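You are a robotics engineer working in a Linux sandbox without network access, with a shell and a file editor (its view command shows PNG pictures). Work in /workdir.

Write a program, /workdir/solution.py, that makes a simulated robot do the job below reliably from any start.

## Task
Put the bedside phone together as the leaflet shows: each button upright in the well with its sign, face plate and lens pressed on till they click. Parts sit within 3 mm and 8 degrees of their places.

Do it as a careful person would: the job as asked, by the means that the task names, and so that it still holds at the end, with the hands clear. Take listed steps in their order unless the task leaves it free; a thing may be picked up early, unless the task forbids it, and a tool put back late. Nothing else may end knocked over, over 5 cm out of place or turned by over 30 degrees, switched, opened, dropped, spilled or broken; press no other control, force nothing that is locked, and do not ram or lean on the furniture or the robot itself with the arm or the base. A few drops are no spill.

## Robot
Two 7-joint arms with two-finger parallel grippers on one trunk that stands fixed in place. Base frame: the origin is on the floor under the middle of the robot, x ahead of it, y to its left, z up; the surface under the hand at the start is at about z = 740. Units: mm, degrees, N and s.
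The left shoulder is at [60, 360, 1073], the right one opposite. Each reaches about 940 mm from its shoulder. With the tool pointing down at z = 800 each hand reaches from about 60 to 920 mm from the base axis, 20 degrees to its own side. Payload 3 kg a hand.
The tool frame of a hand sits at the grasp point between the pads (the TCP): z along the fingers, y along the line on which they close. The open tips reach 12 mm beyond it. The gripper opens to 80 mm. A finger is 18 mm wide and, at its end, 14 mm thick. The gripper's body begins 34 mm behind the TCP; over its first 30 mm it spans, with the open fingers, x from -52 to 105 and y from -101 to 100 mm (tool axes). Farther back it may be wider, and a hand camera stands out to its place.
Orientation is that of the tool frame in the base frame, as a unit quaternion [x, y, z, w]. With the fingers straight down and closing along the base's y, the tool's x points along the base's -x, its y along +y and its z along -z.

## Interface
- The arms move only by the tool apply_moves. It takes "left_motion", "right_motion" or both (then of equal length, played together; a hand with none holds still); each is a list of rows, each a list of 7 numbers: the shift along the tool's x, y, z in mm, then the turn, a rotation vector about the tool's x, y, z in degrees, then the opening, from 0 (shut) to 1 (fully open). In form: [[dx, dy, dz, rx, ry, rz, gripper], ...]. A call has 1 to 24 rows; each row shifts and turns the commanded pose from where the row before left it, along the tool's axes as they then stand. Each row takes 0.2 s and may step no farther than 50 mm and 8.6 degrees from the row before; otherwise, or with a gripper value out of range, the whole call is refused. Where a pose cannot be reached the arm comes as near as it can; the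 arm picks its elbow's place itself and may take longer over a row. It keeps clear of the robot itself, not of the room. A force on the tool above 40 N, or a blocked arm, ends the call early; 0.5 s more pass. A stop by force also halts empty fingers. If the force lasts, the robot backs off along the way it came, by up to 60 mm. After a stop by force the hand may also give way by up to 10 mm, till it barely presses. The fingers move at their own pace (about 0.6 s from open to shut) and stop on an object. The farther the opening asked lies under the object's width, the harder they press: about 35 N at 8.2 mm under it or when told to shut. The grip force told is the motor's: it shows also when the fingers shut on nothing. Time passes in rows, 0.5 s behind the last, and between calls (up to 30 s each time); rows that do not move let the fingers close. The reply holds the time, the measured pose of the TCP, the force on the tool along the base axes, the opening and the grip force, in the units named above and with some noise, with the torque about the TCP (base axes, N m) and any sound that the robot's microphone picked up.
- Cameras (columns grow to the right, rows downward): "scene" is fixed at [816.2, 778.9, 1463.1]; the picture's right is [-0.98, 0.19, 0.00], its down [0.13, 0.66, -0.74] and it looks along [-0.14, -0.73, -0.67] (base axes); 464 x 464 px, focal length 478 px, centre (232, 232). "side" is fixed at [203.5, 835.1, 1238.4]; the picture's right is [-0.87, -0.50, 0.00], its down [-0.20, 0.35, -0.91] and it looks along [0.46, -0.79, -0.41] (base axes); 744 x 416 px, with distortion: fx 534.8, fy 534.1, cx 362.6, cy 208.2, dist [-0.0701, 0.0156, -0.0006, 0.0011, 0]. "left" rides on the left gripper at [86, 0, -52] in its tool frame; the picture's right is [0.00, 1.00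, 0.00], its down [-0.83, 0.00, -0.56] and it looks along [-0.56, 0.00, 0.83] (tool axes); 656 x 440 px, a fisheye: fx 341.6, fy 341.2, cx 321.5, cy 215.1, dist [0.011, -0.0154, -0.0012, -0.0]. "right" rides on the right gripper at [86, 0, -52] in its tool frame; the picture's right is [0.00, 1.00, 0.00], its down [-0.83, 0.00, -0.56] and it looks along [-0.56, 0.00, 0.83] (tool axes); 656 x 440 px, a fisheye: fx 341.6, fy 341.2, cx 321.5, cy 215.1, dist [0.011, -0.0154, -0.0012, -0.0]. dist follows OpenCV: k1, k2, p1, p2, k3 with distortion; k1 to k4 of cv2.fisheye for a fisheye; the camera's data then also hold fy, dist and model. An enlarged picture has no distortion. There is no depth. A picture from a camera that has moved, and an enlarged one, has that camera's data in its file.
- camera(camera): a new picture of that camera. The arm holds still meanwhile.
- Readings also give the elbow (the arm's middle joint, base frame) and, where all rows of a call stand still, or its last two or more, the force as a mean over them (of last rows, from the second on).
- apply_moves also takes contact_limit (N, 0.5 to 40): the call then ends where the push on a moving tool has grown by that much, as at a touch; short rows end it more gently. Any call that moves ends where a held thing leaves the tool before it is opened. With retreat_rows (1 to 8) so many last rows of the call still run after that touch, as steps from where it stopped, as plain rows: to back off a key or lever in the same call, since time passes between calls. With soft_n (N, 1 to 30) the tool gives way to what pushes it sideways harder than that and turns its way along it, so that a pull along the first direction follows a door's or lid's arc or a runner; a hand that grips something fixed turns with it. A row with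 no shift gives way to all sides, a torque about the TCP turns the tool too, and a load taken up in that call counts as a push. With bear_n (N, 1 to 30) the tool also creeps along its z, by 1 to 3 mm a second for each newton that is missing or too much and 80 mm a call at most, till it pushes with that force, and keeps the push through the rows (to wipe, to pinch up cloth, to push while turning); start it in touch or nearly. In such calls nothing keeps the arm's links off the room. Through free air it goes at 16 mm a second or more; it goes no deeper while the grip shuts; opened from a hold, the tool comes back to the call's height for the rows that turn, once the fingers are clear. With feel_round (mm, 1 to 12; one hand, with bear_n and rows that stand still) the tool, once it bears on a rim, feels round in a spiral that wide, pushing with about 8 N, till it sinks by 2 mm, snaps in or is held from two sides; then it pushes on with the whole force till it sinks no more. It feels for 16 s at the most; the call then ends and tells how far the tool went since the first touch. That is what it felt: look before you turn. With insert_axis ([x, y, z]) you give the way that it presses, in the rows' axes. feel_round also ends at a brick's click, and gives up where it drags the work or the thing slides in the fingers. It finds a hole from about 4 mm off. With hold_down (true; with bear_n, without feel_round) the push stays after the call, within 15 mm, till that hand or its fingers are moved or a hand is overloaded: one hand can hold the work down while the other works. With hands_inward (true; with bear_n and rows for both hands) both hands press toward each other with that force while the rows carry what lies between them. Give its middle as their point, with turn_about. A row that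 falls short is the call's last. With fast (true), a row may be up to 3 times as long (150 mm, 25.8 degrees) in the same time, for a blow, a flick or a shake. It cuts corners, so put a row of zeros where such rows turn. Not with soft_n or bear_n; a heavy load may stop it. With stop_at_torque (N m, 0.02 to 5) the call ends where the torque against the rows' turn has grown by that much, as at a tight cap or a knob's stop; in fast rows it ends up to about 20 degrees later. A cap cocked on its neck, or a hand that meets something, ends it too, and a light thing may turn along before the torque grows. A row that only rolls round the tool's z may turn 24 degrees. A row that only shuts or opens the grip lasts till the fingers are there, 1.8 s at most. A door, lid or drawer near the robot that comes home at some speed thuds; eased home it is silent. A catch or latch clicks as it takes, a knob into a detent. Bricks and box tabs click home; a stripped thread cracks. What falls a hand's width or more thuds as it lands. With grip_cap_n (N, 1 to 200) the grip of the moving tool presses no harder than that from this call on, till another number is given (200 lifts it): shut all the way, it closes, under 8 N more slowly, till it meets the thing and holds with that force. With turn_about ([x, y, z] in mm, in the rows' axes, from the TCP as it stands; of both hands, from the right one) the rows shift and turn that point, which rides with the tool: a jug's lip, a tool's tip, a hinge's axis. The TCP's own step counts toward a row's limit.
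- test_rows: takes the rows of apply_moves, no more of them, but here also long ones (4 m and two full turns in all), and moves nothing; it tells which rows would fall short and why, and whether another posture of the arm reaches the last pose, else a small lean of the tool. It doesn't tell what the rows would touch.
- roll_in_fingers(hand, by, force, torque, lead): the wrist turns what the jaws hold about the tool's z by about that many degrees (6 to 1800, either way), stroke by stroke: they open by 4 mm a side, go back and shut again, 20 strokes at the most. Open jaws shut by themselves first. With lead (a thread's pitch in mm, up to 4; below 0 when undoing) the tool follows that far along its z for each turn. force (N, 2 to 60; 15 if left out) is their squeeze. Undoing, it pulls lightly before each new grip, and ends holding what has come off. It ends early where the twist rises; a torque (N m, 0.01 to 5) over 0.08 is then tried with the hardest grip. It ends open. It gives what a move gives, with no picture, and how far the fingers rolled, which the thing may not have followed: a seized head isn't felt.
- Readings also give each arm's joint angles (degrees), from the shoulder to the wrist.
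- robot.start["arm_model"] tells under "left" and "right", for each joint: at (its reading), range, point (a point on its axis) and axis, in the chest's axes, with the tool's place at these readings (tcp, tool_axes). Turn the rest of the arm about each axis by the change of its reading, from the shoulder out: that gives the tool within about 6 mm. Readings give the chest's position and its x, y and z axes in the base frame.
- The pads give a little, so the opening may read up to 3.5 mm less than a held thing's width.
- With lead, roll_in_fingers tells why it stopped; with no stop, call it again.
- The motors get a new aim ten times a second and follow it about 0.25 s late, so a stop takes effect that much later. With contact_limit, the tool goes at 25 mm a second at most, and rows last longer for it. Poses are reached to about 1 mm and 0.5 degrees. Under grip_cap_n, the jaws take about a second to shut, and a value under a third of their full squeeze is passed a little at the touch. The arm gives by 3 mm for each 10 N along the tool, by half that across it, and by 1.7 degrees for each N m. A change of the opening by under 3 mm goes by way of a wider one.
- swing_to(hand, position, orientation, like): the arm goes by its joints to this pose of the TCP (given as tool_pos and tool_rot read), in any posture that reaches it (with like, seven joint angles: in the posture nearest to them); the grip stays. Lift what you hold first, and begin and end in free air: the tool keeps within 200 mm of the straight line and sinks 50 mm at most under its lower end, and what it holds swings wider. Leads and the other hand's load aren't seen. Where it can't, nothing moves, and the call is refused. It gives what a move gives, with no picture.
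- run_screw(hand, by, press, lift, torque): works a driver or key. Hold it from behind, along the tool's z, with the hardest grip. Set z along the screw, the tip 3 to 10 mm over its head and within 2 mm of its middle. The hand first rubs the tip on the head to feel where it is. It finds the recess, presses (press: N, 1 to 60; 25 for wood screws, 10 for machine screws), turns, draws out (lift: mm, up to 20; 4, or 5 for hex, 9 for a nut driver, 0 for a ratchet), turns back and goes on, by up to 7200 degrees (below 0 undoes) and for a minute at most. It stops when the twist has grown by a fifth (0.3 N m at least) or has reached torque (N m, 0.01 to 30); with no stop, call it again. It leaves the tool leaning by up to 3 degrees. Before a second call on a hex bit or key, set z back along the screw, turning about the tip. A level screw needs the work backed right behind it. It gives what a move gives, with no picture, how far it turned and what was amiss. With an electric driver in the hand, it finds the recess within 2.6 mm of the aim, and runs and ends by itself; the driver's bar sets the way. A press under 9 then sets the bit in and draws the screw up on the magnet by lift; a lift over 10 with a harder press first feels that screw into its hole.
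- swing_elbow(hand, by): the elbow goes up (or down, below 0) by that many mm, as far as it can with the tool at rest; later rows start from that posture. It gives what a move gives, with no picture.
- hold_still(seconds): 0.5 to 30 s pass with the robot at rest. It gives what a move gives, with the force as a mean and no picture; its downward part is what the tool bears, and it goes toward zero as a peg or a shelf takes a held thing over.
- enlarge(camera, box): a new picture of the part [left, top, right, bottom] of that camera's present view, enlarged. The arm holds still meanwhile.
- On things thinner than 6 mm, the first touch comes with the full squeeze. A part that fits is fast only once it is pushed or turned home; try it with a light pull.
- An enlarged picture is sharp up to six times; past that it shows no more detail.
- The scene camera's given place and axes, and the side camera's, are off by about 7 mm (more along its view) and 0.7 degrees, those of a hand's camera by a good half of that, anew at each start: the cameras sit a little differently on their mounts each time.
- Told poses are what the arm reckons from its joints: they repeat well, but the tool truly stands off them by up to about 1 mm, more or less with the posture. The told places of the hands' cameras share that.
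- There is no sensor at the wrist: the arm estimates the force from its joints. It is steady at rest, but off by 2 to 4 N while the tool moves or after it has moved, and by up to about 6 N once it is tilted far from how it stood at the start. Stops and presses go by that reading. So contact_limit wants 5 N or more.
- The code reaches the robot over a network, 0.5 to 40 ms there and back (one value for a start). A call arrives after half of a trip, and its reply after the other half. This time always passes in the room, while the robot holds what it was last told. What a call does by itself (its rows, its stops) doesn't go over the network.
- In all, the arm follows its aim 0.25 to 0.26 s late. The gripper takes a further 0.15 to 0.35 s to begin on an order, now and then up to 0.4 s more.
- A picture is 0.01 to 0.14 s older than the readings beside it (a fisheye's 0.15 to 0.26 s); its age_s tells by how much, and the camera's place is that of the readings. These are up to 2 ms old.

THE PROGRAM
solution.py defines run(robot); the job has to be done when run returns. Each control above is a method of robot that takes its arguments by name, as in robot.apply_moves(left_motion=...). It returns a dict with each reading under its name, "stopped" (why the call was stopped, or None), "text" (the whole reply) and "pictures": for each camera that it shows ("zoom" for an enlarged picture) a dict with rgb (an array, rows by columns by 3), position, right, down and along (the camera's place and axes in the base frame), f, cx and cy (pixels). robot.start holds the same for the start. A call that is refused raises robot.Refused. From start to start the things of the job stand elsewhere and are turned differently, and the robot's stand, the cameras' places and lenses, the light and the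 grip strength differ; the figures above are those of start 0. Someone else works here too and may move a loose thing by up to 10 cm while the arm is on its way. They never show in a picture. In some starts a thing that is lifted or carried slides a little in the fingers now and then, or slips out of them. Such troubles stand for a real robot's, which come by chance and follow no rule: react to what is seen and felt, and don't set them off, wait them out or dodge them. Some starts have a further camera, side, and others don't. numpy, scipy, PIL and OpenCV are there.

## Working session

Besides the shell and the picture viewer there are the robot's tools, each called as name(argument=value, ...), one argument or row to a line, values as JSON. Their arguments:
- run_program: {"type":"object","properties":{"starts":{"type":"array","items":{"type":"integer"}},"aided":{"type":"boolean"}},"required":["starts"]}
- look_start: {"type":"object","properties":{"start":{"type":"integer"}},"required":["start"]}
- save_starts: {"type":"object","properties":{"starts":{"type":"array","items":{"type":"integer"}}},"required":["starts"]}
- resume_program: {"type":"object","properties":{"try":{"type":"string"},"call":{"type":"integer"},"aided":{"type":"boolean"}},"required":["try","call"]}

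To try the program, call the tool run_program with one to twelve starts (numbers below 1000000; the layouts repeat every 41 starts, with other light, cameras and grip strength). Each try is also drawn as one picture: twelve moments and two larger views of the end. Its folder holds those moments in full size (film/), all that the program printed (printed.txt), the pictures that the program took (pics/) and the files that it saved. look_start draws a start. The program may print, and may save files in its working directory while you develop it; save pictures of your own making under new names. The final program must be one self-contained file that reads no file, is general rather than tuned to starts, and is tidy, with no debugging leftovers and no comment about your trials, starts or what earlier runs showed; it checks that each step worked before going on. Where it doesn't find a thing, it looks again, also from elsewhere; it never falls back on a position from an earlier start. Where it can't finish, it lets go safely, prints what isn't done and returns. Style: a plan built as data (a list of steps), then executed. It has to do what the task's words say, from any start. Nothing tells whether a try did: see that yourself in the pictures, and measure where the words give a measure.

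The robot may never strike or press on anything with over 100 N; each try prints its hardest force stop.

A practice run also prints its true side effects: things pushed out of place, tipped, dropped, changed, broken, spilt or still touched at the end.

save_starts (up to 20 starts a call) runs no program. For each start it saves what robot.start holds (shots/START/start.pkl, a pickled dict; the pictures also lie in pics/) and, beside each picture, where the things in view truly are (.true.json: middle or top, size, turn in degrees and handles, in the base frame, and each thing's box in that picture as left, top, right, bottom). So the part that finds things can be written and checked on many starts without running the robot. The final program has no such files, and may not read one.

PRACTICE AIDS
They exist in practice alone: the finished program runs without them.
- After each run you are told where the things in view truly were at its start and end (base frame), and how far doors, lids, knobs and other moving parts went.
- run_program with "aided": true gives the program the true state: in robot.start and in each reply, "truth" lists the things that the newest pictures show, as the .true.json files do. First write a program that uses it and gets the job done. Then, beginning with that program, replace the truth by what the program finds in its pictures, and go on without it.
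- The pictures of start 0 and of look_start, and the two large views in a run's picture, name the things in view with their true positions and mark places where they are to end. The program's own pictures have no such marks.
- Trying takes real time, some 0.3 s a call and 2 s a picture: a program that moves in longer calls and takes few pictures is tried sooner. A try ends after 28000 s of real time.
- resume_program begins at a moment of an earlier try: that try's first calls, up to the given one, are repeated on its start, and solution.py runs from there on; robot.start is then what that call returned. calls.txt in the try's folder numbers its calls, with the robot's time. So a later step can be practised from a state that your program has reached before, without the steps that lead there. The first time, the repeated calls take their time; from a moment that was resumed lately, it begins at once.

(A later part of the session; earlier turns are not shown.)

```bash
cd /workdir && cat src/55_planning.py src/60_hands.py src/90_plan.py
```

```text
# ---------------------------------------------------------------- choosing grips

PITCHES = (0, -10, 10, -20, 20, -25, -29, 30, -32, 38, 46, 54)
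TILTS = (0, -8, 8, -16, 16, -24, 24)
PAD_MIDDLE = np.array([0, 0, -3.0])
HOVER = 55.0
REGRIP_COST = 1.0


@dataclass(eq=False)
class Grip:
    """A way for one arm to hold a part."""

    arm: Arm
    hand: np.ndarray     # the hand's pose in the part's frame
    gape: float          # the opening with which the fingers come
    width: float = None  # the opening at which they hold; None for a rough grip
    risk: float = 0.0

    @property
    def cost(self):
        return 0.5 * (min(lean(self.hand), 60) / 45) ** 2 + 0.1 * self.arm.parked + self.risk

    @property
    def slack(self):
        """The opening with which the fingers leave."""
        return self.width + 8 if self.width else self.gape


def hand_at(point, lowest, yaw, pitch, roll=0):
    """A hand with its pads on the upright through a point and its shut fingertips at a height."""
    hand = frame(point, yaw) @ frame(roll=roll) @ frame(pitch=pitch) @ frame(-PAD_MIDDLE)
    return shifted(hand, z=lowest - bottom(fingers(0), hand))


def grips_on(kind, arms):
    """All ways to hold an upright part squarely from above."""
    depths = {kind.depth, kind.nip or kind.depth}
    grips = []
    for (yaw, width), flip, pitch, depth in itertools.product(kind.widths.items(), (0, 180), PITCHES, depths):
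        hand = hand_at(kind.handle, kind.handle[2] - depth, yaw + flip, pitch)
        risk = 0 if depth == kind.depth else 0.3 if pitch >= -20 else 1.6
        grips += [Grip(arm, hand, width + 12, width, risk) for arm in arms]
    return grips


def scoops_on(kind, arms):
    """Rough grips on an upright part, from any side and with the hand leaning sideways too."""
    for yaw, pitch, roll in itertools.product(range(0, 360, 15), PITCHES, (0, -11, 11, -22, 22)):
        gape = round(np.ptp(carry(frame(yaw=-yaw), kind.shape.corners)[:, 1])) + 10
        hand = hand_at(kind.handle, kind.handle[2] - max(kind.depth, 11.5), yaw, pitch, roll)
        hand = shifted(hand, z=max(-abs(roll) / 4, 3 - bottom(fingers(gape), hand)))
        askew = abs(wrap(yaw, min(kind.period, 90)))
        if gape < FULL_OPENING and carry(hand, ring(18, 0.1, 0, -TIP))[:, 2].min() < kind.handle[2] - 6:
            yield from (Grip(arm, hand, gape, risk=(askew / 30) ** 2 + (roll / 30) ** 2) for arm in arms)


def grips_across(kind, pose, arms):
    """Rough grips on a part that lies anyhow, closing about along one of its own axes."""
    middle = carry(pose, (*kind.handle[:2], kind.shape.middle[2]))
    points = carry(pose, kind.shape.points)
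    top = carry(pose, kind.handle)[2] if kind.large else points[:, 2].max()
    lines = [(pose @ frame(yaw=yaw + 90), width) for yaw, width in kind.widths.items()]
    if not kind.large:
        lines += [(pose, kind.shape.size[0]), (pose @ frame(pitch=90), kind.shape.size[2] + 3)]
    for (line, width), sense, depth in itertools.product(lines, (1, -1), (13, 10.5, 8, 6.5, 5)):
        slope = sense * np.degrees(np.arcsin(np.clip(line[2, 0], -1, 1)))
        point = middle if kind.large else box_of(points[points[:, 2] > top - depth])[0][:3, 3]
        risk = (6 / depth) ** 2 + abs(slope) / 15
        for pitch, roll in itertools.product(PITCHES, {0, 6 * round(np.clip(slope / 6, -2, 2))}) if abs(slope) < 40 else ():
            hand = inv(pose) @ hand_at(point, top - depth, heading(line) - 90 * sense, pitch, roll)
            yield from (Grip(arm, hand, round(width + 12), risk=risk + abs(slope - roll) / 30) for arm in arms)


def props_on(kind, pose, arms):
    """Shut fingers set down on the deck, on the side to which a part leans."""
    side = frame(yaw=np.degrees(np.arctan2(pose[1, 2], pose[0, 2])))
    edge = carry(inv(side) @ pose, kind.shape.corners)[:, 0].max()
    for yaw, pitch in itertools.product((0, 90, 180, 270), PITCHES):
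        hand = hand_at(carry(inv(side) @ pose, kind.handle), DECK + 1.5, yaw, pitch)
        hand = side @ shifted(hand, x=edge + 2 - carry(hand, ring(18, 28, 0, 3 - TIP))[:, 0].min())
        yield from (Grip(arm, inv(pose) @ hand, 0) for arm in arms)


def rakes_on(kind, arms, way):
    """Open fingers set down behind a bar, so as to draw it one way along the part's x."""
    point = np.subtract(kind.handle, (way * (kind.widths[90] / 2 + 13), 0, 0))
    return [Grip(arm, hand_at(point, kind.handle[2] - kind.depth, yaw, pitch), 44)
            for arm, yaw, pitch in itertools.product(arms, (0, 180), PITCHES)]


def hover_over(hand):
    return hand @ frame((0, 0, HOVER))


def effort(bench, part, grip, place):
    """How awkward a grip on a part is at a place; infinite where it can't be done."""
    arm = grip.arm
    hand = shifted(arm.base @ place @ grip.hand, z=part.kind.drop * is_seat(place))
    cost = max(arm.strain(hand), arm.strain(hover_over(hand)))
    if np.isinf(cost) or arm.side * hand[1, 3] < -220:
        return np.inf
    tips = fingers(round(grip.slack if is_seat(place) else grip.gape))
    if bench.clearance(tips, hand, arm.base, part) < 0.3:
        return np.inf
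    room = min(bench.clearance(HAND_BODY, pose, arm.base, part) for pose in (hand, hover_over(hand)))
    if room < 4:
        return np.inf
    near = bench.strangers[norm(bench.strangers - hand[:3, 3], axis=1) < 180]
    apart = min(shape.distance(hand, near).min(initial=6) for shape in (tips, HAND_BODY))
    return cost + 0.5 * max(0, 1 - room / 12) + (6 - apart) / 4


def feasible(bench, part, grips, places):
    """(cost, grip, place) for each grip that can be used at one of the places."""
    costs = ((grip.cost + effort(bench, part, grip, place), grip, place) for grip in grips for place in places)
    return [item for item in costs if item[0] < np.inf]


def cheapest(options):
    return min(options, key=lambda option: option[0], default=(np.inf, None, None))


def free_places(bench, part, avoid=()):
    """A few places on the table, near the base, where a part can be set down and taken again."""
    def room(points):
        gaps = [shape.distance(pose, points) for shape, pose in (*bench.bodies(bench.base, part), *avoid)]
        return np.min([*gaps, KDTree(bench.strangers).query(points)[0]], axis=0)

    radius = part.shape.size[:2].min() / 2
    points = carry(bench.base, grid(315, 705, 15).reshape(-1, 3) - (90, 0, 0))
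    spare = room(points + 2 * UP) - radius
    merit = spare.clip(None, 65) - 0.1 * np.abs(points[:, 1]) - 0.05 * np.abs(points[:, 0] - bench.base[0, 3] + 170)
    chosen = []
    for point in points[[index for index in np.argsort(-merit) if spare[index] > 20]]:
        if len(chosen) < 4 and all(norm(point - other) > 70 for other in chosen):
            chosen += [point] * int(bench.on_table(around(point, max(radius, 30) + 25)))
    poses = [frame(point, yaw) for point in chosen for yaw in range(0, 360, 45)]
    return [inv(bench.base) @ pose for pose in poses
            if room(carry(pose, part.shape.points)).min() > 12 and bench.on_table(span_of(part.shape, pose, 15))]


def choose_move(bench, part, avoid=()):
    """The grip for a part and where to take it: its seat, or a place on the table to take it anew.

    With bodies to avoid it goes to a place on the table that is clear of them.
    """
    here = inv(bench.base) @ part.pose
    grips = grips_on(part.kind, bench.arms)
    picks, puts = feasible(bench, part, grips, [here]), feasible(bench, part, grips, part.seats)
    if not picks:
        picks = sorted(feasible(bench, part, scoops_on(part.kind, bench.arms), [here]), key=lambda pick: pick[0])[:12]
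    moves = [(first + second - grip.cost, grip, seat)
             for first, grip, _ in picks for second, same, seat in puts if same is grip and not avoid]
    if cheapest(moves)[0] > cheapest(picks)[0] + cheapest(puts)[0] + REGRIP_COST:
        for place in free_places(bench, part, avoid):
            stay = functools.cache(functools.partial(effort, bench, part, place=place))
            first, grip, _ = cheapest((cost + stay(grip), grip, place) for cost, grip, _ in picks)
            moves.append((first + min(cost + stay(other) for cost, other, _ in puts) + REGRIP_COST, grip, place))
    cost, grip, place = cheapest(moves)
    if np.isinf(cost):
        raise Setback("no hand can take it there")
    return grip, place


def settings(kind, grip, spots, tilts):
    """(cost, place) of each way to set a gripped part down on a spot at one of some tilts."""
    for tilt, spin in itertools.product(tilts, range(0, 360, min(kind.period, 90))):
        turned = frame(pitch=tilt) @ frame(yaw=spin)
        across, along, up = (turned @ grip.hand)[2, :3]
        square = not tilt % 180 or abs(tilt) > 45 or abs((turned @ grip.hand)[1, 1]) > 0.9
        if square and abs(along) < 0.5 and min(PITCHES) - 3 < -np.degrees(np.arctan2(across, up)) < max(PITCHES) + 3:
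            turned = shifted(turned, z=1.5 - bottom(kind.shape, turned))
            yield from ((abs(wrap(tilt, 90)) / 12, spot @ turned) for spot in spots)


def rightings(bench, part, here, spots, tilts):
    """(cost, grip, place) of ways to take a fallen part and set it down at one of some tilts, the likeliest first."""
    grips = {grip: list(settings(part.kind, grip, spots, tilts)) for grip in grips_across(part.kind, here, bench.arms)}
    picks = feasible(bench, part, filter(grips.get, grips), [here])
    moves = [(first + second, grip, place) for first, grip, _ in picks for second, place in grips[grip]]
    for cost, grip, place in sorted(moves, key=lambda move: move[0]):
        if (cost := cost + effort(bench, part, grip, place)) < np.inf:
            yield cost, grip, place


def choose_righting(bench, part):
    """The grip for a fallen part and where to set it down: upright if that can be, else so that it can be next."""
    def options(place, tilts):
        return itertools.islice(rightings(bench, part, place, spots, tilts), 40)

    here, spots = inv(bench.base) @ part.pose, free_places(bench, part)
    upright = [tilt for tilt in TILTS if abs(tilt) < np.degrees(np.arctan2(*part.shape.size[::2])) - 9]
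    _, grip, place = cheapest(options(here, upright))
    for tilts in () if part.kind.large else ((-part.kind.side, part.kind.side), (180,)):
        if grip is None:
            _, grip, place = cheapest((cost + min(50, cheapest(options(shifted(place, z=-1.5), upright))[0]), grip, place)
                                      for cost, grip, place in options(here, tilts))
    return grip, place


# ---------------------------------------------------------------- handling parts

AS_GRIPPED = (0.3, 1, 0.6, 1, 2, 1)
SUNK = (0.3, 1, 4, 1, 2, 1)
SLIPPED = (3, 1, 4, 4, 10, 1)
SLIDES = [(0, 0, z, roll, pitch, 0) for z in (0, -4) for roll, pitch in ((0, 0), (0, -10), (0, 10), (-6, 0), (6, 0))]
NEARLY_STILL = (3, 3, 0.7, 0.2, 0.2, 0.7)
STILL = (0.4, 0.4, 0.3, 0.1, 0.1, 0.15)


def holding(arm):
    return arm.grip == 0 and arm.opening > 6


def let_go(arm, opening):
    arm.set_grip(opening)
    arm.move((shifted(arm.aim, z=10), 4), (hover_over(shifted(arm.aim, z=10)), 15))


def approach(bench, part, grip):
    """Takes the open fingers over a part and has a last look at it. Returns the pose for the hand."""
    arm, pose = grip.arm, part.pose
    if bench.stands(pose):
        pose = frame((*pose[:2, 3], arm.base[2, 3]), heading(pose))
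    arm.grip = grip.gape
    bench.travel(arm, hover_over(pose @ grip.hand))
    view, screens = arm.close_up(span_of(part.shape, pose, 22)), bench.screens(arm, part)
    found = best(search(view, part.shape, [pose @ frame(yaw=turn) for turn in (-3, -1.5, 0, 1.5, 3)], 8, 1, 2, screens))
    share = found.share and fit(view, part.shape, found.pose, LOOSE, 1.5, screens).share
    LOG("pick", part, arm, view, (found.pose, share) if share else None, part.pose)
    least = 0.36 if norm((found.pose - pose)[:2, 3]) < 4 else 0.55
    if share < least or name_of(view, part.kind, found.pose)[0] not in (part.name, None):
        raise Setback("it isn't where it was")
    part.pose = found.pose
    return part.pose @ grip.hand


def descend(arm, hand):
    """Lowers the open fingers from over a pose."""
    if arm.move((hand @ frame((0, 0, 28)), 12), rest=1) or arm.move((hand, 4.5), contact_limit=10):
        raise Setback("the fingers met something on their way down")


def grasp(grip, hand):
    """Shuts the fingers on a thing. Returns its pose in the hand."""
    arm = grip.arm
    descend(arm, hand)
    arm.set_grip(0)
    LOG("grip", arm.opening)
    if not holding(arm) or grip.width and abs(arm.opening - grip.width) > 4:
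        raise Setback("the fingers didn't get it")
    return nudge(step_of(inv(arm.pose) @ hand) * (1, 0, 1, 0, 1, 0)) @ inv(grip.hand)


def pose_in_hand(view, part, grip, held):
    """The pose of a held part: as it was gripped, unless the view shows that it has sunk or swung."""
    arm, expected = grip.arm, grip.arm.pose @ held
    pivot = frame(part.kind.handle - UP * part.kind.depth / 2, heading(grip.hand))
    settle = functools.partial(fit, view, part.shape, screens=[arm.screen], expected=expected, pivot=pivot)
    fits = [settle(expected @ pivot @ nudge(slide) @ inv(pivot), SLIPPED, 2.5) for slide in SLIDES]
    pose, share = next(found for found in fits if found.share > best(fits).share - 0.05)
    sunk = (inv(expected @ pivot) @ pose @ pivot)[2, 3] < -1.5
    starts = [expected @ pivot @ frame((0, y, z)) @ inv(pivot) for y, z, _ in JITTER]
    plain = settle(pose, SUNK, 1.5) if sunk else best(settle(start, AS_GRIPPED, 1.5) for start in starts)
    pose = plain.pose if plain.share > share - 0.04 else pose
    LOG("held", part, arm, view, (pose, share), expected)
    if share < 0.4 or not holding(arm):
        raise Setback("it has slipped in the fingers")
    return pose


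def sight(bench, part, grip, held, place):
    """Looks at a held part over a place. Returns its pose in the hand and the pose of that place."""
    arm, base = grip.arm, grip.arm.base
    view = arm.close_up(np.vstack([span_of(part.shape, arm.pose @ held, 8),
                                   carry(base @ place, ring(*part.shape.size[:2] + 80, 30, 10))]))
    pose = pose_in_hand(view, part, grip, held)
    if is_seat(place):
        screens = [arm.screen] + [(*body, 1.5) for body in [(part.shape, pose), *bench.loose(part)]]
        starts = search(view, bench.phone, [base @ frame(yaw=turn) for turn in (-1, 0, 1)], 5, 0.7, 2, screens)
        base, share = best(fit(view, bench.phone, start, NEARLY_STILL, 1.5, screens) for start, _ in [(base, 0), *starts])
        base = fit(view, BASE, base, STILL, 1.0, [(part.shape, pose, 1.5), *bench.screens(arm, part)], pivot=place).pose
        LOG("base", part, arm, view, (base, share), arm.base, place)
        if share < 0.35:
            raise Setback("the base isn't where it was")
        bench.follow_base(arm, base, place)
    return inv(arm.pose) @ pose, base @ place


def lower(arm, hand, entry, short):
    """Lowers a hand to a height over a pose, circling a little where the part catches. Returns whether it went in."""
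    if arm.move((shifted(hand, z=entry + 8), 5), (shifted(hand, z=entry + 2.5), 5.5), contact_limit=12):
        LOG("early", (arm.pose - hand)[:3, 3])
        return not entry and (arm.pose - hand)[2, 3] < 8
    arm.move((shifted(hand, z=entry + 1.5), 1.5), (shifted(hand, z=short), 1.2), contact_limit=12)
    LOG("down", short, (arm.pose - hand)[:3, 3])
    for radius in (1.0, 2.0) if entry else ():
        height = (arm.pose - hand)[2, 3]
        if height > max(short + 0.8, entry - 2.5) and holding(arm) and not arm.clicked:
            z = max(short, height - 2)
            circle = [shifted(hand, *radius * unit(point)[:2], z) for point in ring(2, 2, 1, 0)]
            arm.move(*((pose, 3) for pose in circle), (shifted(hand, z=z), 3), rest=1)
            arm.move((shifted(hand, z=short), 1.2), contact_limit=12)
            LOG("wiggle", (arm.pose - hand)[:3, 3])
    return arm.clicked or (arm.pose - hand)[2, 3] < max(entry - 1.5, short + 0.8, 3)


def put(bench, part, grip, held, place):
    """Takes a held part to a place and lowers it as far as the fingers have room."""
    arm, entry = grip.arm, part.kind.entry * is_seat(place)
    rise = max(entry + 10, DECK + 17 - place[2, 3]) if entry else 25
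    for _ in range(2):
        bench.travel(arm, shifted(arm.base @ place, z=rise) @ inv(held), carry(held, part.shape.corners))
        held, goal = sight(bench, part, grip, held, place) if grip.width else (held, arm.base @ place)
        tips, hand, base = fingers(round(grip.slack)), goal @ inv(held), goal @ inv(place)
        least = part.kind.drop if entry and part.kind is SHEET else 0
        short = next(z for z in itertools.count(least, 0.25) if bench.clearance(tips, shifted(hand, z=z), base, part) > 0.6)
        arrived = lower(arm, hand, entry, short)
        if not holding(arm):
            raise Setback("it slipped out of the fingers")
        if arrived:
            return
        if not entry:
            bench.unnamed.append((part.shape, goal))
            break
    raise Setback("something is in its way")


def give_back(bench, part, grip):
    """Frees a hand after a setback: what it still holds goes back where it was taken."""
    arm, hand = grip.arm, part.pose @ grip.hand
    if holding(arm) and norm((arm.pose - hand)[:3, 3]) > 10:
        with contextlib.suppress(Setback):
            bench.travel(arm, shifted(hand, z=20), carry(inv(grip.hand), part.shape.corners))
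            arm.move((hand, 2), contact_limit=6)
    part.lose(*(pose @ inv(grip.hand) for pose in (arm.trail[-8:] if arm.grip == 0 else [hand])))
    let_go(arm, max(arm.opening + 4 * holding(arm), grip.slack))


def transfer(bench, part, grip, place):
    """Moves a part from where it lies to a place."""
    LOG("move", part.name, grip, place)
    for arm in bench.arms:
        arm.clicked = False
    try:
        put(bench, part, grip, grasp(grip, approach(bench, part, grip)), place)
    except Setback:
        give_back(bench, part, grip)
        raise
    let_go(grip.arm, grip.slack)
    part.lose(bench.base @ place)
    if grip.width:
        bench.check_place(grip.arm, part, place)


def make_room(bench, shape, start, goal):
    """Moves aside the loose parts that stand in the way of a thing that is to slide from a start to a goal."""
    for part in bench.parts.values():
        if part.pose is not None and not part.seated and part.shape is not shape:
            before, after = (shape.distance(pose, carry(part.pose, part.shape.points)).min() for pose in (start, goal))
            if after < min(15, before - 2):
                transfer(bench, part, *choose_move(bench, part, [(shape, goal)]))


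def shove(bench, part, grips, path):
    """Sets the fingers down beside a part and pushes it along a path of shifts."""
    _, grip, _ = cheapest(feasible(bench, part, grips, [inv(bench.base) @ part.pose]))
    try:
        if grip is None:
            raise Setback("no hand gets at it")
        LOG("move", part.name, grip, inv(bench.base) @ part.pose)
        arm, hand = grip.arm, approach(bench, part, grip)
        descend(arm, hand)
        arm.move(*((shifted(hand, *shift), norm(path[-1]) / 15) for shift in path), contact_limit=15)
        LOG("pulled", (arm.pose - hand)[:3, 3])
        back = shifted(arm.aim, *-2 * unit(path[-1])[:2])
        arm.move((back, 2), (hover_over(back), 8))
    finally:
        part.lose(shifted(part.pose, *path[-1][:2]))


def rake_in(bench, part):
    """Draws the face plate nearer, with open fingers behind its bar, till a hand can take it."""
    here, way = inv(bench.base) @ part.pose, -np.sign(part.pose[0, 0])
    grips = grips_on(part.kind, bench.arms)
    pull = next((pull for pull in range(30, 120, 10)
                 if feasible(bench, part, grips, [here @ frame((way * (pull - 25), 0, 0))])), 120)
    slide = way * pull * part.pose[:3, 0]
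    make_room(bench, part.shape, part.pose, shifted(part.pose, *slide))
    shove(bench, part, rakes_on(part.kind, bench.arms, way), [slide])


def recover(bench, part):
    """Takes a fallen part to the table or, where it leans in a well and can't be gripped, tips it back up."""
    grip, place = choose_righting(bench, part)
    if grip:
        transfer(bench, part, grip, place)
    else:
        back = -unit(part.pose[:3, 2] * (1, 1, 0))
        props = props_on(part.kind, inv(bench.base) @ part.pose, bench.arms)
        shove(bench, part, props, [push * back + rise * UP for push, rise in ((2, 0), (7, 5), (12, 16))])


def seat_part(bench, name):
    """Brings a part into its seat, by way of places on the table where that is needed."""
    part = bench.parts[name]
    for _ in range(7):
        bench.find(part)
        if part.seated:
            return
        if not bench.stands(part.pose):
            recover(bench, part)
        elif part.kind is SHEET and not feasible(bench, part, grips_on(SHEET, bench.arms), [inv(bench.base) @ part.pose]):
            rake_in(bench, part)
        else:
            transfer(bench, part, *choose_move(bench, part))
    raise Setback("no hand can take it to its place")


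def confirm(bench, *names):
    """Looks whether parts still sit in their places, and seats again those that don't."""
    for name in names:
        part = bench.parts[name]
        if part.seated:
            part.lose(bench.base @ frame(part.seat))
        seat_part(bench, name)


def press_home(bench, name):
    """Presses on a part with shut fingers till it clicks, unless it has clicked already."""
    if any(arm.clicked for arm in bench.arms):
        return
    part = bench.parts[name]
    _, grip, seat = cheapest(feasible(bench, part, grips_on(part.kind, bench.arms), part.seats))
    if grip is None:
        raise Setback("no hand reaches it")
    arm, tips = grip.arm, carry(grip.hand, fingers(0).corners)
    tip = tips[tips[:, 2] < tips[:, 2].min() + 0.5].mean(0)
    hand = arm.base @ seat @ shifted(grip.hand, *(part.kind.handle - tip))
    arm.grip = 0
    bench.travel(arm, shifted(hand, z=12))
    for force in (18, 30):
        if not arm.clicked:
            arm.move((shifted(hand, z=4), 2), rest=1)
            arm.move((shifted(hand, z=-12), 0.75), rest=1, contact_limit=force)
            LOG("press", (arm.pose - hand)[:3, 3])
            arm.move((shifted(hand, z=12), 4))
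    arm.move((hover_over(hand), 15))
    if not arm.clicked:
        raise Setback("it didn't click")


FRONT_WALL = Kind(BASE, 360, (-93.25, -8, DECK), 6, {90: 19.5}, 0)
PULLS = (0, 25, 35, 45)


def draw_base_near(bench):
    """Where a seat is out of both arms' reach, draws the base nearer by its front wall."""
    def reached(part, pull):
        seat = shifted(frame(part.seat), x=3 - pull)
        return any(effort(bench, part, grip, seat) < np.inf for grip in grips_on(part.kind, bench.arms))

    pull = next((pull for pull in PULLS if all(reached(part, pull) for part in bench.parts.values())), PULLS[-1])
    LOG("pull", pull)
    if not pull:
        return
    for part in bench.missing():
        bench.find(part)
    make_room(bench, BASE, bench.base, shifted(bench.base, x=-pull))
    grip = min((grip for grip in grips_on(FRONT_WALL, bench.arms) if lean(grip.hand) < 1),
               key=lambda grip: grip.arm.strain(bench.base @ grip.hand))
    arm, hand = grip.arm, grip.arm.base @ grip.hand
    arm.grip = grip.width + 5
    bench.travel(arm, hover_over(hand))
    try:
        grasp(grip, hand)
        arm.move((shifted(hand, x=-pull), 3), contact_limit=30)
        LOG("pulled", (arm.pose - hand)[:3, 3])
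        bench.follow_base(arm, arm.pose @ inv(grip.hand))
    finally:
        let_go(arm, grip.width + 5)
    bench.check_base()


# ---------------------------------------------------------------- the plan

def clear_hands(bench):
    for arm in bench.arms:
        bench.park(arm)


PLAN = [
    ("find the base", Bench.find_base),
    ("calibrate the left camera", Bench.calibrate, "left"),
    ("calibrate the right camera", Bench.calibrate, "right"),
    ("find the leaflet", Bench.find_leaflet),
    ("find the parts", Bench.survey),
    ("note what else is on the table", Bench.note_strangers),
    ("bring the base within reach", draw_base_near),
    *((f"put button {sign} in its well", seat_part, sign) for sign in WELLS),
    ("check the buttons", confirm, *WELLS),
    ("lay the face plate on", seat_part, "face plate"),
    ("press the face plate till it clicks", press_home, "face plate"),
    ("set the lens on", seat_part, "lens"),
    ("press the lens till it clicks", press_home, "lens"),
    ("put the sounder in", seat_part, "sounder"),
    ("put the plunger in", seat_part, "plunger"),
    ("check the sounder and the plunger", confirm, "sounder", "plunger"),
    ("lay the handset in its cradle", seat_part, "handset"),
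    ("check the finished phone", confirm, "face plate", "lens", "handset"),
]
ATTEMPTS = 4


def attempt(bench, title, action, *arguments):
    """Does one step of the plan, again after a setback. Returns whether it worked."""
    for count in range(ATTEMPTS):
        try:
            if count and all(arm.base is not None for arm in bench.arms):
                bench.check_base()
            action(bench, *arguments)
            return True
        except Setback as setback:
            LOG("!!", str(setback))
            print(f"{title}: {setback}")
            if "wasn't found" in str(setback): break
    return False


def run(robot):
    bench = Bench(robot)
    for title, *_ in itertools.dropwhile(lambda step: attempt(bench, *step), PLAN):
        print("not done:", title)
    with contextlib.suppress(Setback):
        clear_hands(bench)
```

```bash
cd /workdir && tail -15 solution.py && python -c "import solution" && ls runs | tail -8
```

```text
    finally:
        b=_B[0];_say(f'\nend @{_N[0]}\n')
        pickle.dump((_P,{a.name:(a.mount,a.base) for a in b.arms},{n:(p.pose,p.seated) for n,p in b.parts.items()},b.leaflet),open("log.pkl","wb"));np.save("strangers.npy",b.strangers)
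        pickle.dump(_J,open('calls.pkl','wb'))
# tipped keys: released beside the well's middle
_lower=lower;_F={};_cur=[None]
_put=put
def put(bench,part,grip,held,place):
    _cur[0]=_F[part.name].pop(0) if is_seat(place) and _F.get(part.name) else None
    return _put(bench,part,grip,held,place)
def lower(arm,hand,entry,short):
    if _cur[0] is None: return _lower(arm,hand,entry,short)
    LOG('DROP',np.array(_cur[0]));arm.move((shifted(hand,*_cur[0]),5));return True
_F.update({'green':[(2.5,0,11.5),(-2.5,0,11.5)],'2':[(2.5,0,11.5)],'6':[(0,2.5,12)],'5':[(2.5,0,11.5),(-2.5,0,11.5),(0,2.5,11.5),(2,2,12)]})
PLAN=[s for s in PLAN[:7]]+[s for s in PLAN[7:22] if s[2] in('red','green','blue',*'123456')]+[('check',confirm,'green','2','5')]
024_start93
024_start97
025_start42
025_start44
025_start46
025_start47
025_start48
025_start51
```

run_program(
  starts=[46,48,44,42],
)

```text
start 46: the program ran to its end; ended at 1221 s after 551 calls; force stops 0; side effects: none; picture: runs/026_start46/film.png
truly, at the start (base frame, mm): one button middle [667.0, -327.0, 751.0], turned 7.0 degrees; two button middle [920.0, -243.0, 751.0], turned -72.0 degrees; three button middle [543.0, -145.0, 751.0], turned -102.0 degrees; four button middle [616.0, -113.0, 751.0], turned 34.0 degrees; five button middle [577.0, 130.0, 751.0], turned 29.0 degrees; six button middle [644.0, -260.0, 751.0], turned 32.0 degrees; seven button middle [704.0, -453.0, 751.0], turned -160.0 degrees; eight button middle [779.0, -251.0, 751.0], turned 70.0 degrees; nine button middle [790.0, -162.0, 751.0], turned -65.0 degrees; star button middle [670.0, -124.0, 751.0], turned -141.0 degrees; zero button middle [608.0, -336.0, 751.0], turned -33.0 degrees; hash button middle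 [609.0, -209.0, 751.0], turned 49.0 degrees; red service button middle [552.0, -62.0, 751.0], turned -77.0 degrees; green service button middle [848.0, -153.0, 751.0], turned 156.0 degrees; blue service button middle [828.0, -273.0, 751.0], turned -106.0 degrees; hook plunger middle [573.0, 266.0, 752.0], turned -25.0 degrees
truly, at the end (base frame, mm): one button middle [772.0, 12.0, 771.0], turned -90.0 degrees; two button middle [773.0, -16.0, 771.0], turned -90.0 degrees; three button middle [773.0, -44.0, 771.0], turned -90.0 degrees; four button middle [748.0, 11.0, 771.0], turned -90.0 degrees; five button middle [751.0, -16.0, 773.0], turned -90.0 degrees; six button middle [749.0, -44.0, 771.0], turned -90.0 degrees; seven button middle [704.0, -453.0, 751.0], turned -160.0 degrees; eight button middle [779.0, -251.0, 751.0], turned 70.0 degrees; nine button middle [790.0, -162.0, 751.0], turned -65.0 degrees; star button middle [670.0, -124.0, 751.0], turned -141.0 degrees; zero button middle [608.0, -336.0, 751.0], turned -33.0 degrees; hash button middle [609.0, -209.0, 751.0], turned 49.0 degrees; red service button middle [832.0, 12.0, 771.0], turned 90.0 degrees; green service button middle [833.0, -16.0, 771.0], turned 90.0 degrees; blue service button middle [832.0, -45.0, 771.0], turned -90.0 degrees; hook plunger middle [573.0, 266.0, 752.0], turned -25.0 degrees
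put button 2 in its well: stopped in row 12 (right hand): the held thing left the tool; the commanded pose is now the measured one
put button 5 in its well: the fingers didn't get it
put button 5 in its well: it isn't where it was
put button 5 in its well: the fingers didn't get it
put button 5 in its well: no hand gets at it
not done: put button 5 in its well
not done: check

start 48: the program ran to its end; ended at 536 s after 259 calls; force stops 0; side effects: none; picture: runs/026_start48/film.png
truly, at the start (base frame, mm): one button middle [529.0, 12.0, 751.0], turned 9.0 degrees; two button middle [760.0, -185.0, 751.0], turned 141.0 degrees; three button middle [645.0, -8.0, 751.0], turned 7.0 degrees; four button middle [817.0, -98.0, 751.0], turned -66.0 degrees; five button middle [771.0, -124.0, 751.0], turned 175.0 degrees; six button middle [676.0, -293.0, 751.0], turned -8.0 degrees; seven button middle [636.0, -125.0, 751.0], turned 173.0 degrees; eight button middle [721.0, -133.0, 751.0], turned -34.0 degrees; nine button middle [804.0, -169.0, 751.0], turned 175.0 degrees; star button middle [631.0, -48.0, 751.0], turned -45.0 degrees; zero button middle [719.0, -282.0, 751.0], turned 105.0 degrees; hash button middle [630.0, -272.0, 751.0], turned -22.0 degrees; red service button middle [575.0, -52.0, 751.0], turned 75.0 degrees; green service button middle [582.0, 48.0, 751.0], turned -5.0 degrees; blue service button middle [685.0, -191.0, 751.0], turned 148.0 degrees; hook plunger middle [633.0, 138.0, 752.0], turned -180.0 degrees
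truly, at the end (base frame, mm): one button middle [529.0, 12.0, 751.0], turned 9.0 degrees; two button middle [760.0, -185.0, 751.0], turned 141.0 degrees; three button middle [645.0, -8.0, 751.0], turned 7.0 degrees; four button middle [817.0, -98.0, 751.0], turned -66.0 degrees; five button middle [771.0, -124.0, 751.0], turned 175.0 degrees; six button middle [676.0, -293.0, 751.0], turned -8.0 degrees; seven button middle [636.0, -125.0, 751.0], turned 173.0 degrees; eight button middle [721.0, -133.0, 751.0], turned -34.0 degrees; nine button middle [804.0, -169.0, 751.0], turned 175.0 degrees; star button middle [631.0, -48.0, 751.0], turned -45.0 degrees; zero button middle [719.0, -282.0, 751.0], turned 105.0 degrees; hash button middle [630.0, -272.0, 751.0], turned -22.0 degrees; red service button middle [832.0, 112.0, 771.0], turned -90.0 degrees; green service button middle [835.0, 85.0, 773.0], turned 90.0 degrees; blue service button middle [832.0, 56.0, 771.0], turned -90.0 degrees; hook plunger middle [633.0, 138.0, 752.0], turned -180.0 degrees
put button green in its well: it isn't where it was
put button green in its well: it isn't where it was
put button green in its well: it isn't where it was
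put button green in its well: the fingers didn't get it
not done: put button green in its well
not done: put button 1 in its well
not done: put button 3 in its well
not done: put button 2 in its well
not done: put button 4 in its well
not done: put button 6 in its well
not done: put button 5 in its well
not done: check

start 44: the program ran to its end; ended at 704 s after 336 calls; force stops 0; side effects: none; picture: runs/026_start44/film.png
truly, at the start (base frame, mm): one button middle [575.0, -206.0, 751.0], turned 124.0 degrees; two button middle [740.0, -47.0, 751.0], turned -169.0 degrees; three button middle [723.0, -127.0, 751.0], turned 104.0 degrees; four button middle [876.0, -130.0, 751.0], turned -33.0 degrees; five button middle [501.0, 156.0, 751.0], turned -163.0 degrees; six button middle [563.0, 118.0, 751.0], turned -79.0 degrees; seven button middle [638.0, -67.0, 751.0], turned 162.0 degrees; eight button middle [673.0, -266.0, 751.0], turned 80.0 degrees; nine button middle [517.0, 226.0, 751.0], turned 72.0 degrees; star button middle [755.0, -225.0, 751.0], turned 40.0 degrees; zero button middle [543.0, -309.0, 751.0], turned 13.0 degrees; hash button middle [503.0, -66.0, 751.0], turned -164.0 degrees; red service button middle [560.0, -120.0, 751.0], turned -16.0 degrees; green service button middle [579.0, 47.0, 751.0], turned -41.0 degrees; blue service button middle [678.0, -190.0, 751.0], turned 123.0 degrees; hook plunger middle [559.0, 157.0, 752.0], turned -29.0 degrees
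truly, at the end (base frame, mm): one button middle [575.0, -206.0, 751.0], turned 124.0 degrees; two button middle [740.0, -47.0, 751.0], turned -169.0 degrees; three button middle [723.0, -127.0, 751.0], turned 104.0 degrees; four button middle [876.0, -130.0, 751.0], turned -33.0 degrees; five button middle [501.0, 156.0, 751.0], turned -163.0 degrees; six button middle [563.0, 118.0, 751.0], turned -79.0 degrees; seven button middle [638.0, -67.0, 751.0], turned 162.0 degrees; eight button middle [673.0, -266.0, 751.0], turned 80.0 degrees; nine button middle [517.0, 226.0, 751.0], turned 72.0 degrees; star button middle [755.0, -225.0, 751.0], turned 40.0 degrees; zero button middle [543.0, -309.0, 751.0], turned 13.0 degrees; hash button middle [503.0, -66.0, 751.0], turned -164.0 degrees; red service button middle [782.0, 112.0, 771.0], turned -91.0 degrees; green service button middle [784.0, 84.0, 773.0], turned -90.0 degrees; blue service button middle [782.0, 57.0, 771.0], turned 90.0 degrees; hook plunger middle [559.0, 157.0, 752.0], turned -29.0 degrees
put button green in its well: no hand can take it to its place
put button green in its well: the fingers didn't get it
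put button green in its well: it isn't where it was
put button green in its well: it isn't where it was
not done: put button green in its well
not done: put button 1 in its well
not done: put button 3 in its well
not done: put button 2 in its well
not done: put button 4 in its well
not done: put button 6 in its well
not done: put button 5 in its well
not done: check

start 42: the program ran to its end; ended at 872 s after 472 calls; force stops 0; side effects: none; picture: runs/026_start42/film.png
truly, at the start (base frame, mm): one button middle [523.0, -199.0, 751.0], turned 26.0 degrees; two button middle [615.0, -290.0, 751.0], turned -46.0 degrees; three button middle [815.0, -274.0, 751.0], turned 54.0 degrees; four button middle [510.0, -111.0, 751.0], turned 74.0 degrees; five button middle [582.0, -80.0, 751.0], turned 161.0 degrees; six button middle [495.0, -257.0, 751.0], turned 53.0 degrees; seven button middle [466.0, -207.0, 751.0], turned -148.0 degrees; eight button middle [452.0, -41.0, 751.0], turned 153.0 degrees; nine button middle [670.0, -237.0, 751.0], turned 16.0 degrees; star button middle [664.0, -183.0, 751.0], turned -11.0 degrees; zero button middle [425.0, -101.0, 751.0], turned 50.0 degrees; hash button middle [431.0, -252.0, 751.0], turned -136.0 degrees; red service button middle [445.0, 170.0, 751.0], turned -7.0 degrees; green service button middle [648.0, -126.0, 751.0], turned -59.0 degrees; blue service button middle [564.0, -293.0, 751.0], turned -123.0 degrees; hook plunger middle [489.0, 178.0, 752.0], turned 161.0 degrees
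truly, at the end (base frame, mm): one button middle [523.0, -199.0, 751.0], turned 26.0 degrees; two button middle [615.0, -290.0, 751.0], turned -46.0 degrees; three button middle [815.0, -274.0, 751.0], turned 54.0 degrees; four button middle [510.0, -111.0, 751.0], turned 74.0 degrees; five button middle [582.0, -80.0, 751.0], turned 161.0 degrees; six button middle [495.0, -257.0, 751.0], turned 53.0 degrees; seven button middle [466.0, -207.0, 751.0], turned -148.0 degrees; eight button middle [452.0, -41.0, 751.0], turned 153.0 degrees; nine button middle [670.0, -237.0, 751.0], turned 16.0 degrees; star button middle [664.0, -183.0, 751.0], turned -11.0 degrees; zero button middle [425.0, -101.0, 751.0], turned 50.0 degrees; hash button middle [431.0, -252.0, 751.0], turned -136.0 degrees; red service button middle [683.0, 62.0, 771.0], turned 91.0 degrees; green service button middle [684.0, 33.0, 774.0], turned -90.0 degrees; blue service button middle [683.0, 6.0, 771.0], turned 90.0 degrees; hook plunger middle [489.0, 178.0, 752.0], turned 161.0 degrees
put button green in its well: no hand can take it to its place
put button green in its well: it wasn't found
not done: put button green in its well
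not done: put button 1 in its well
not done: put button 3 in its well
not done: put button 2 in its well
not done: put button 4 in its well
not done: put button 6 in its well
not done: put button 5 in its well
not done: check
```

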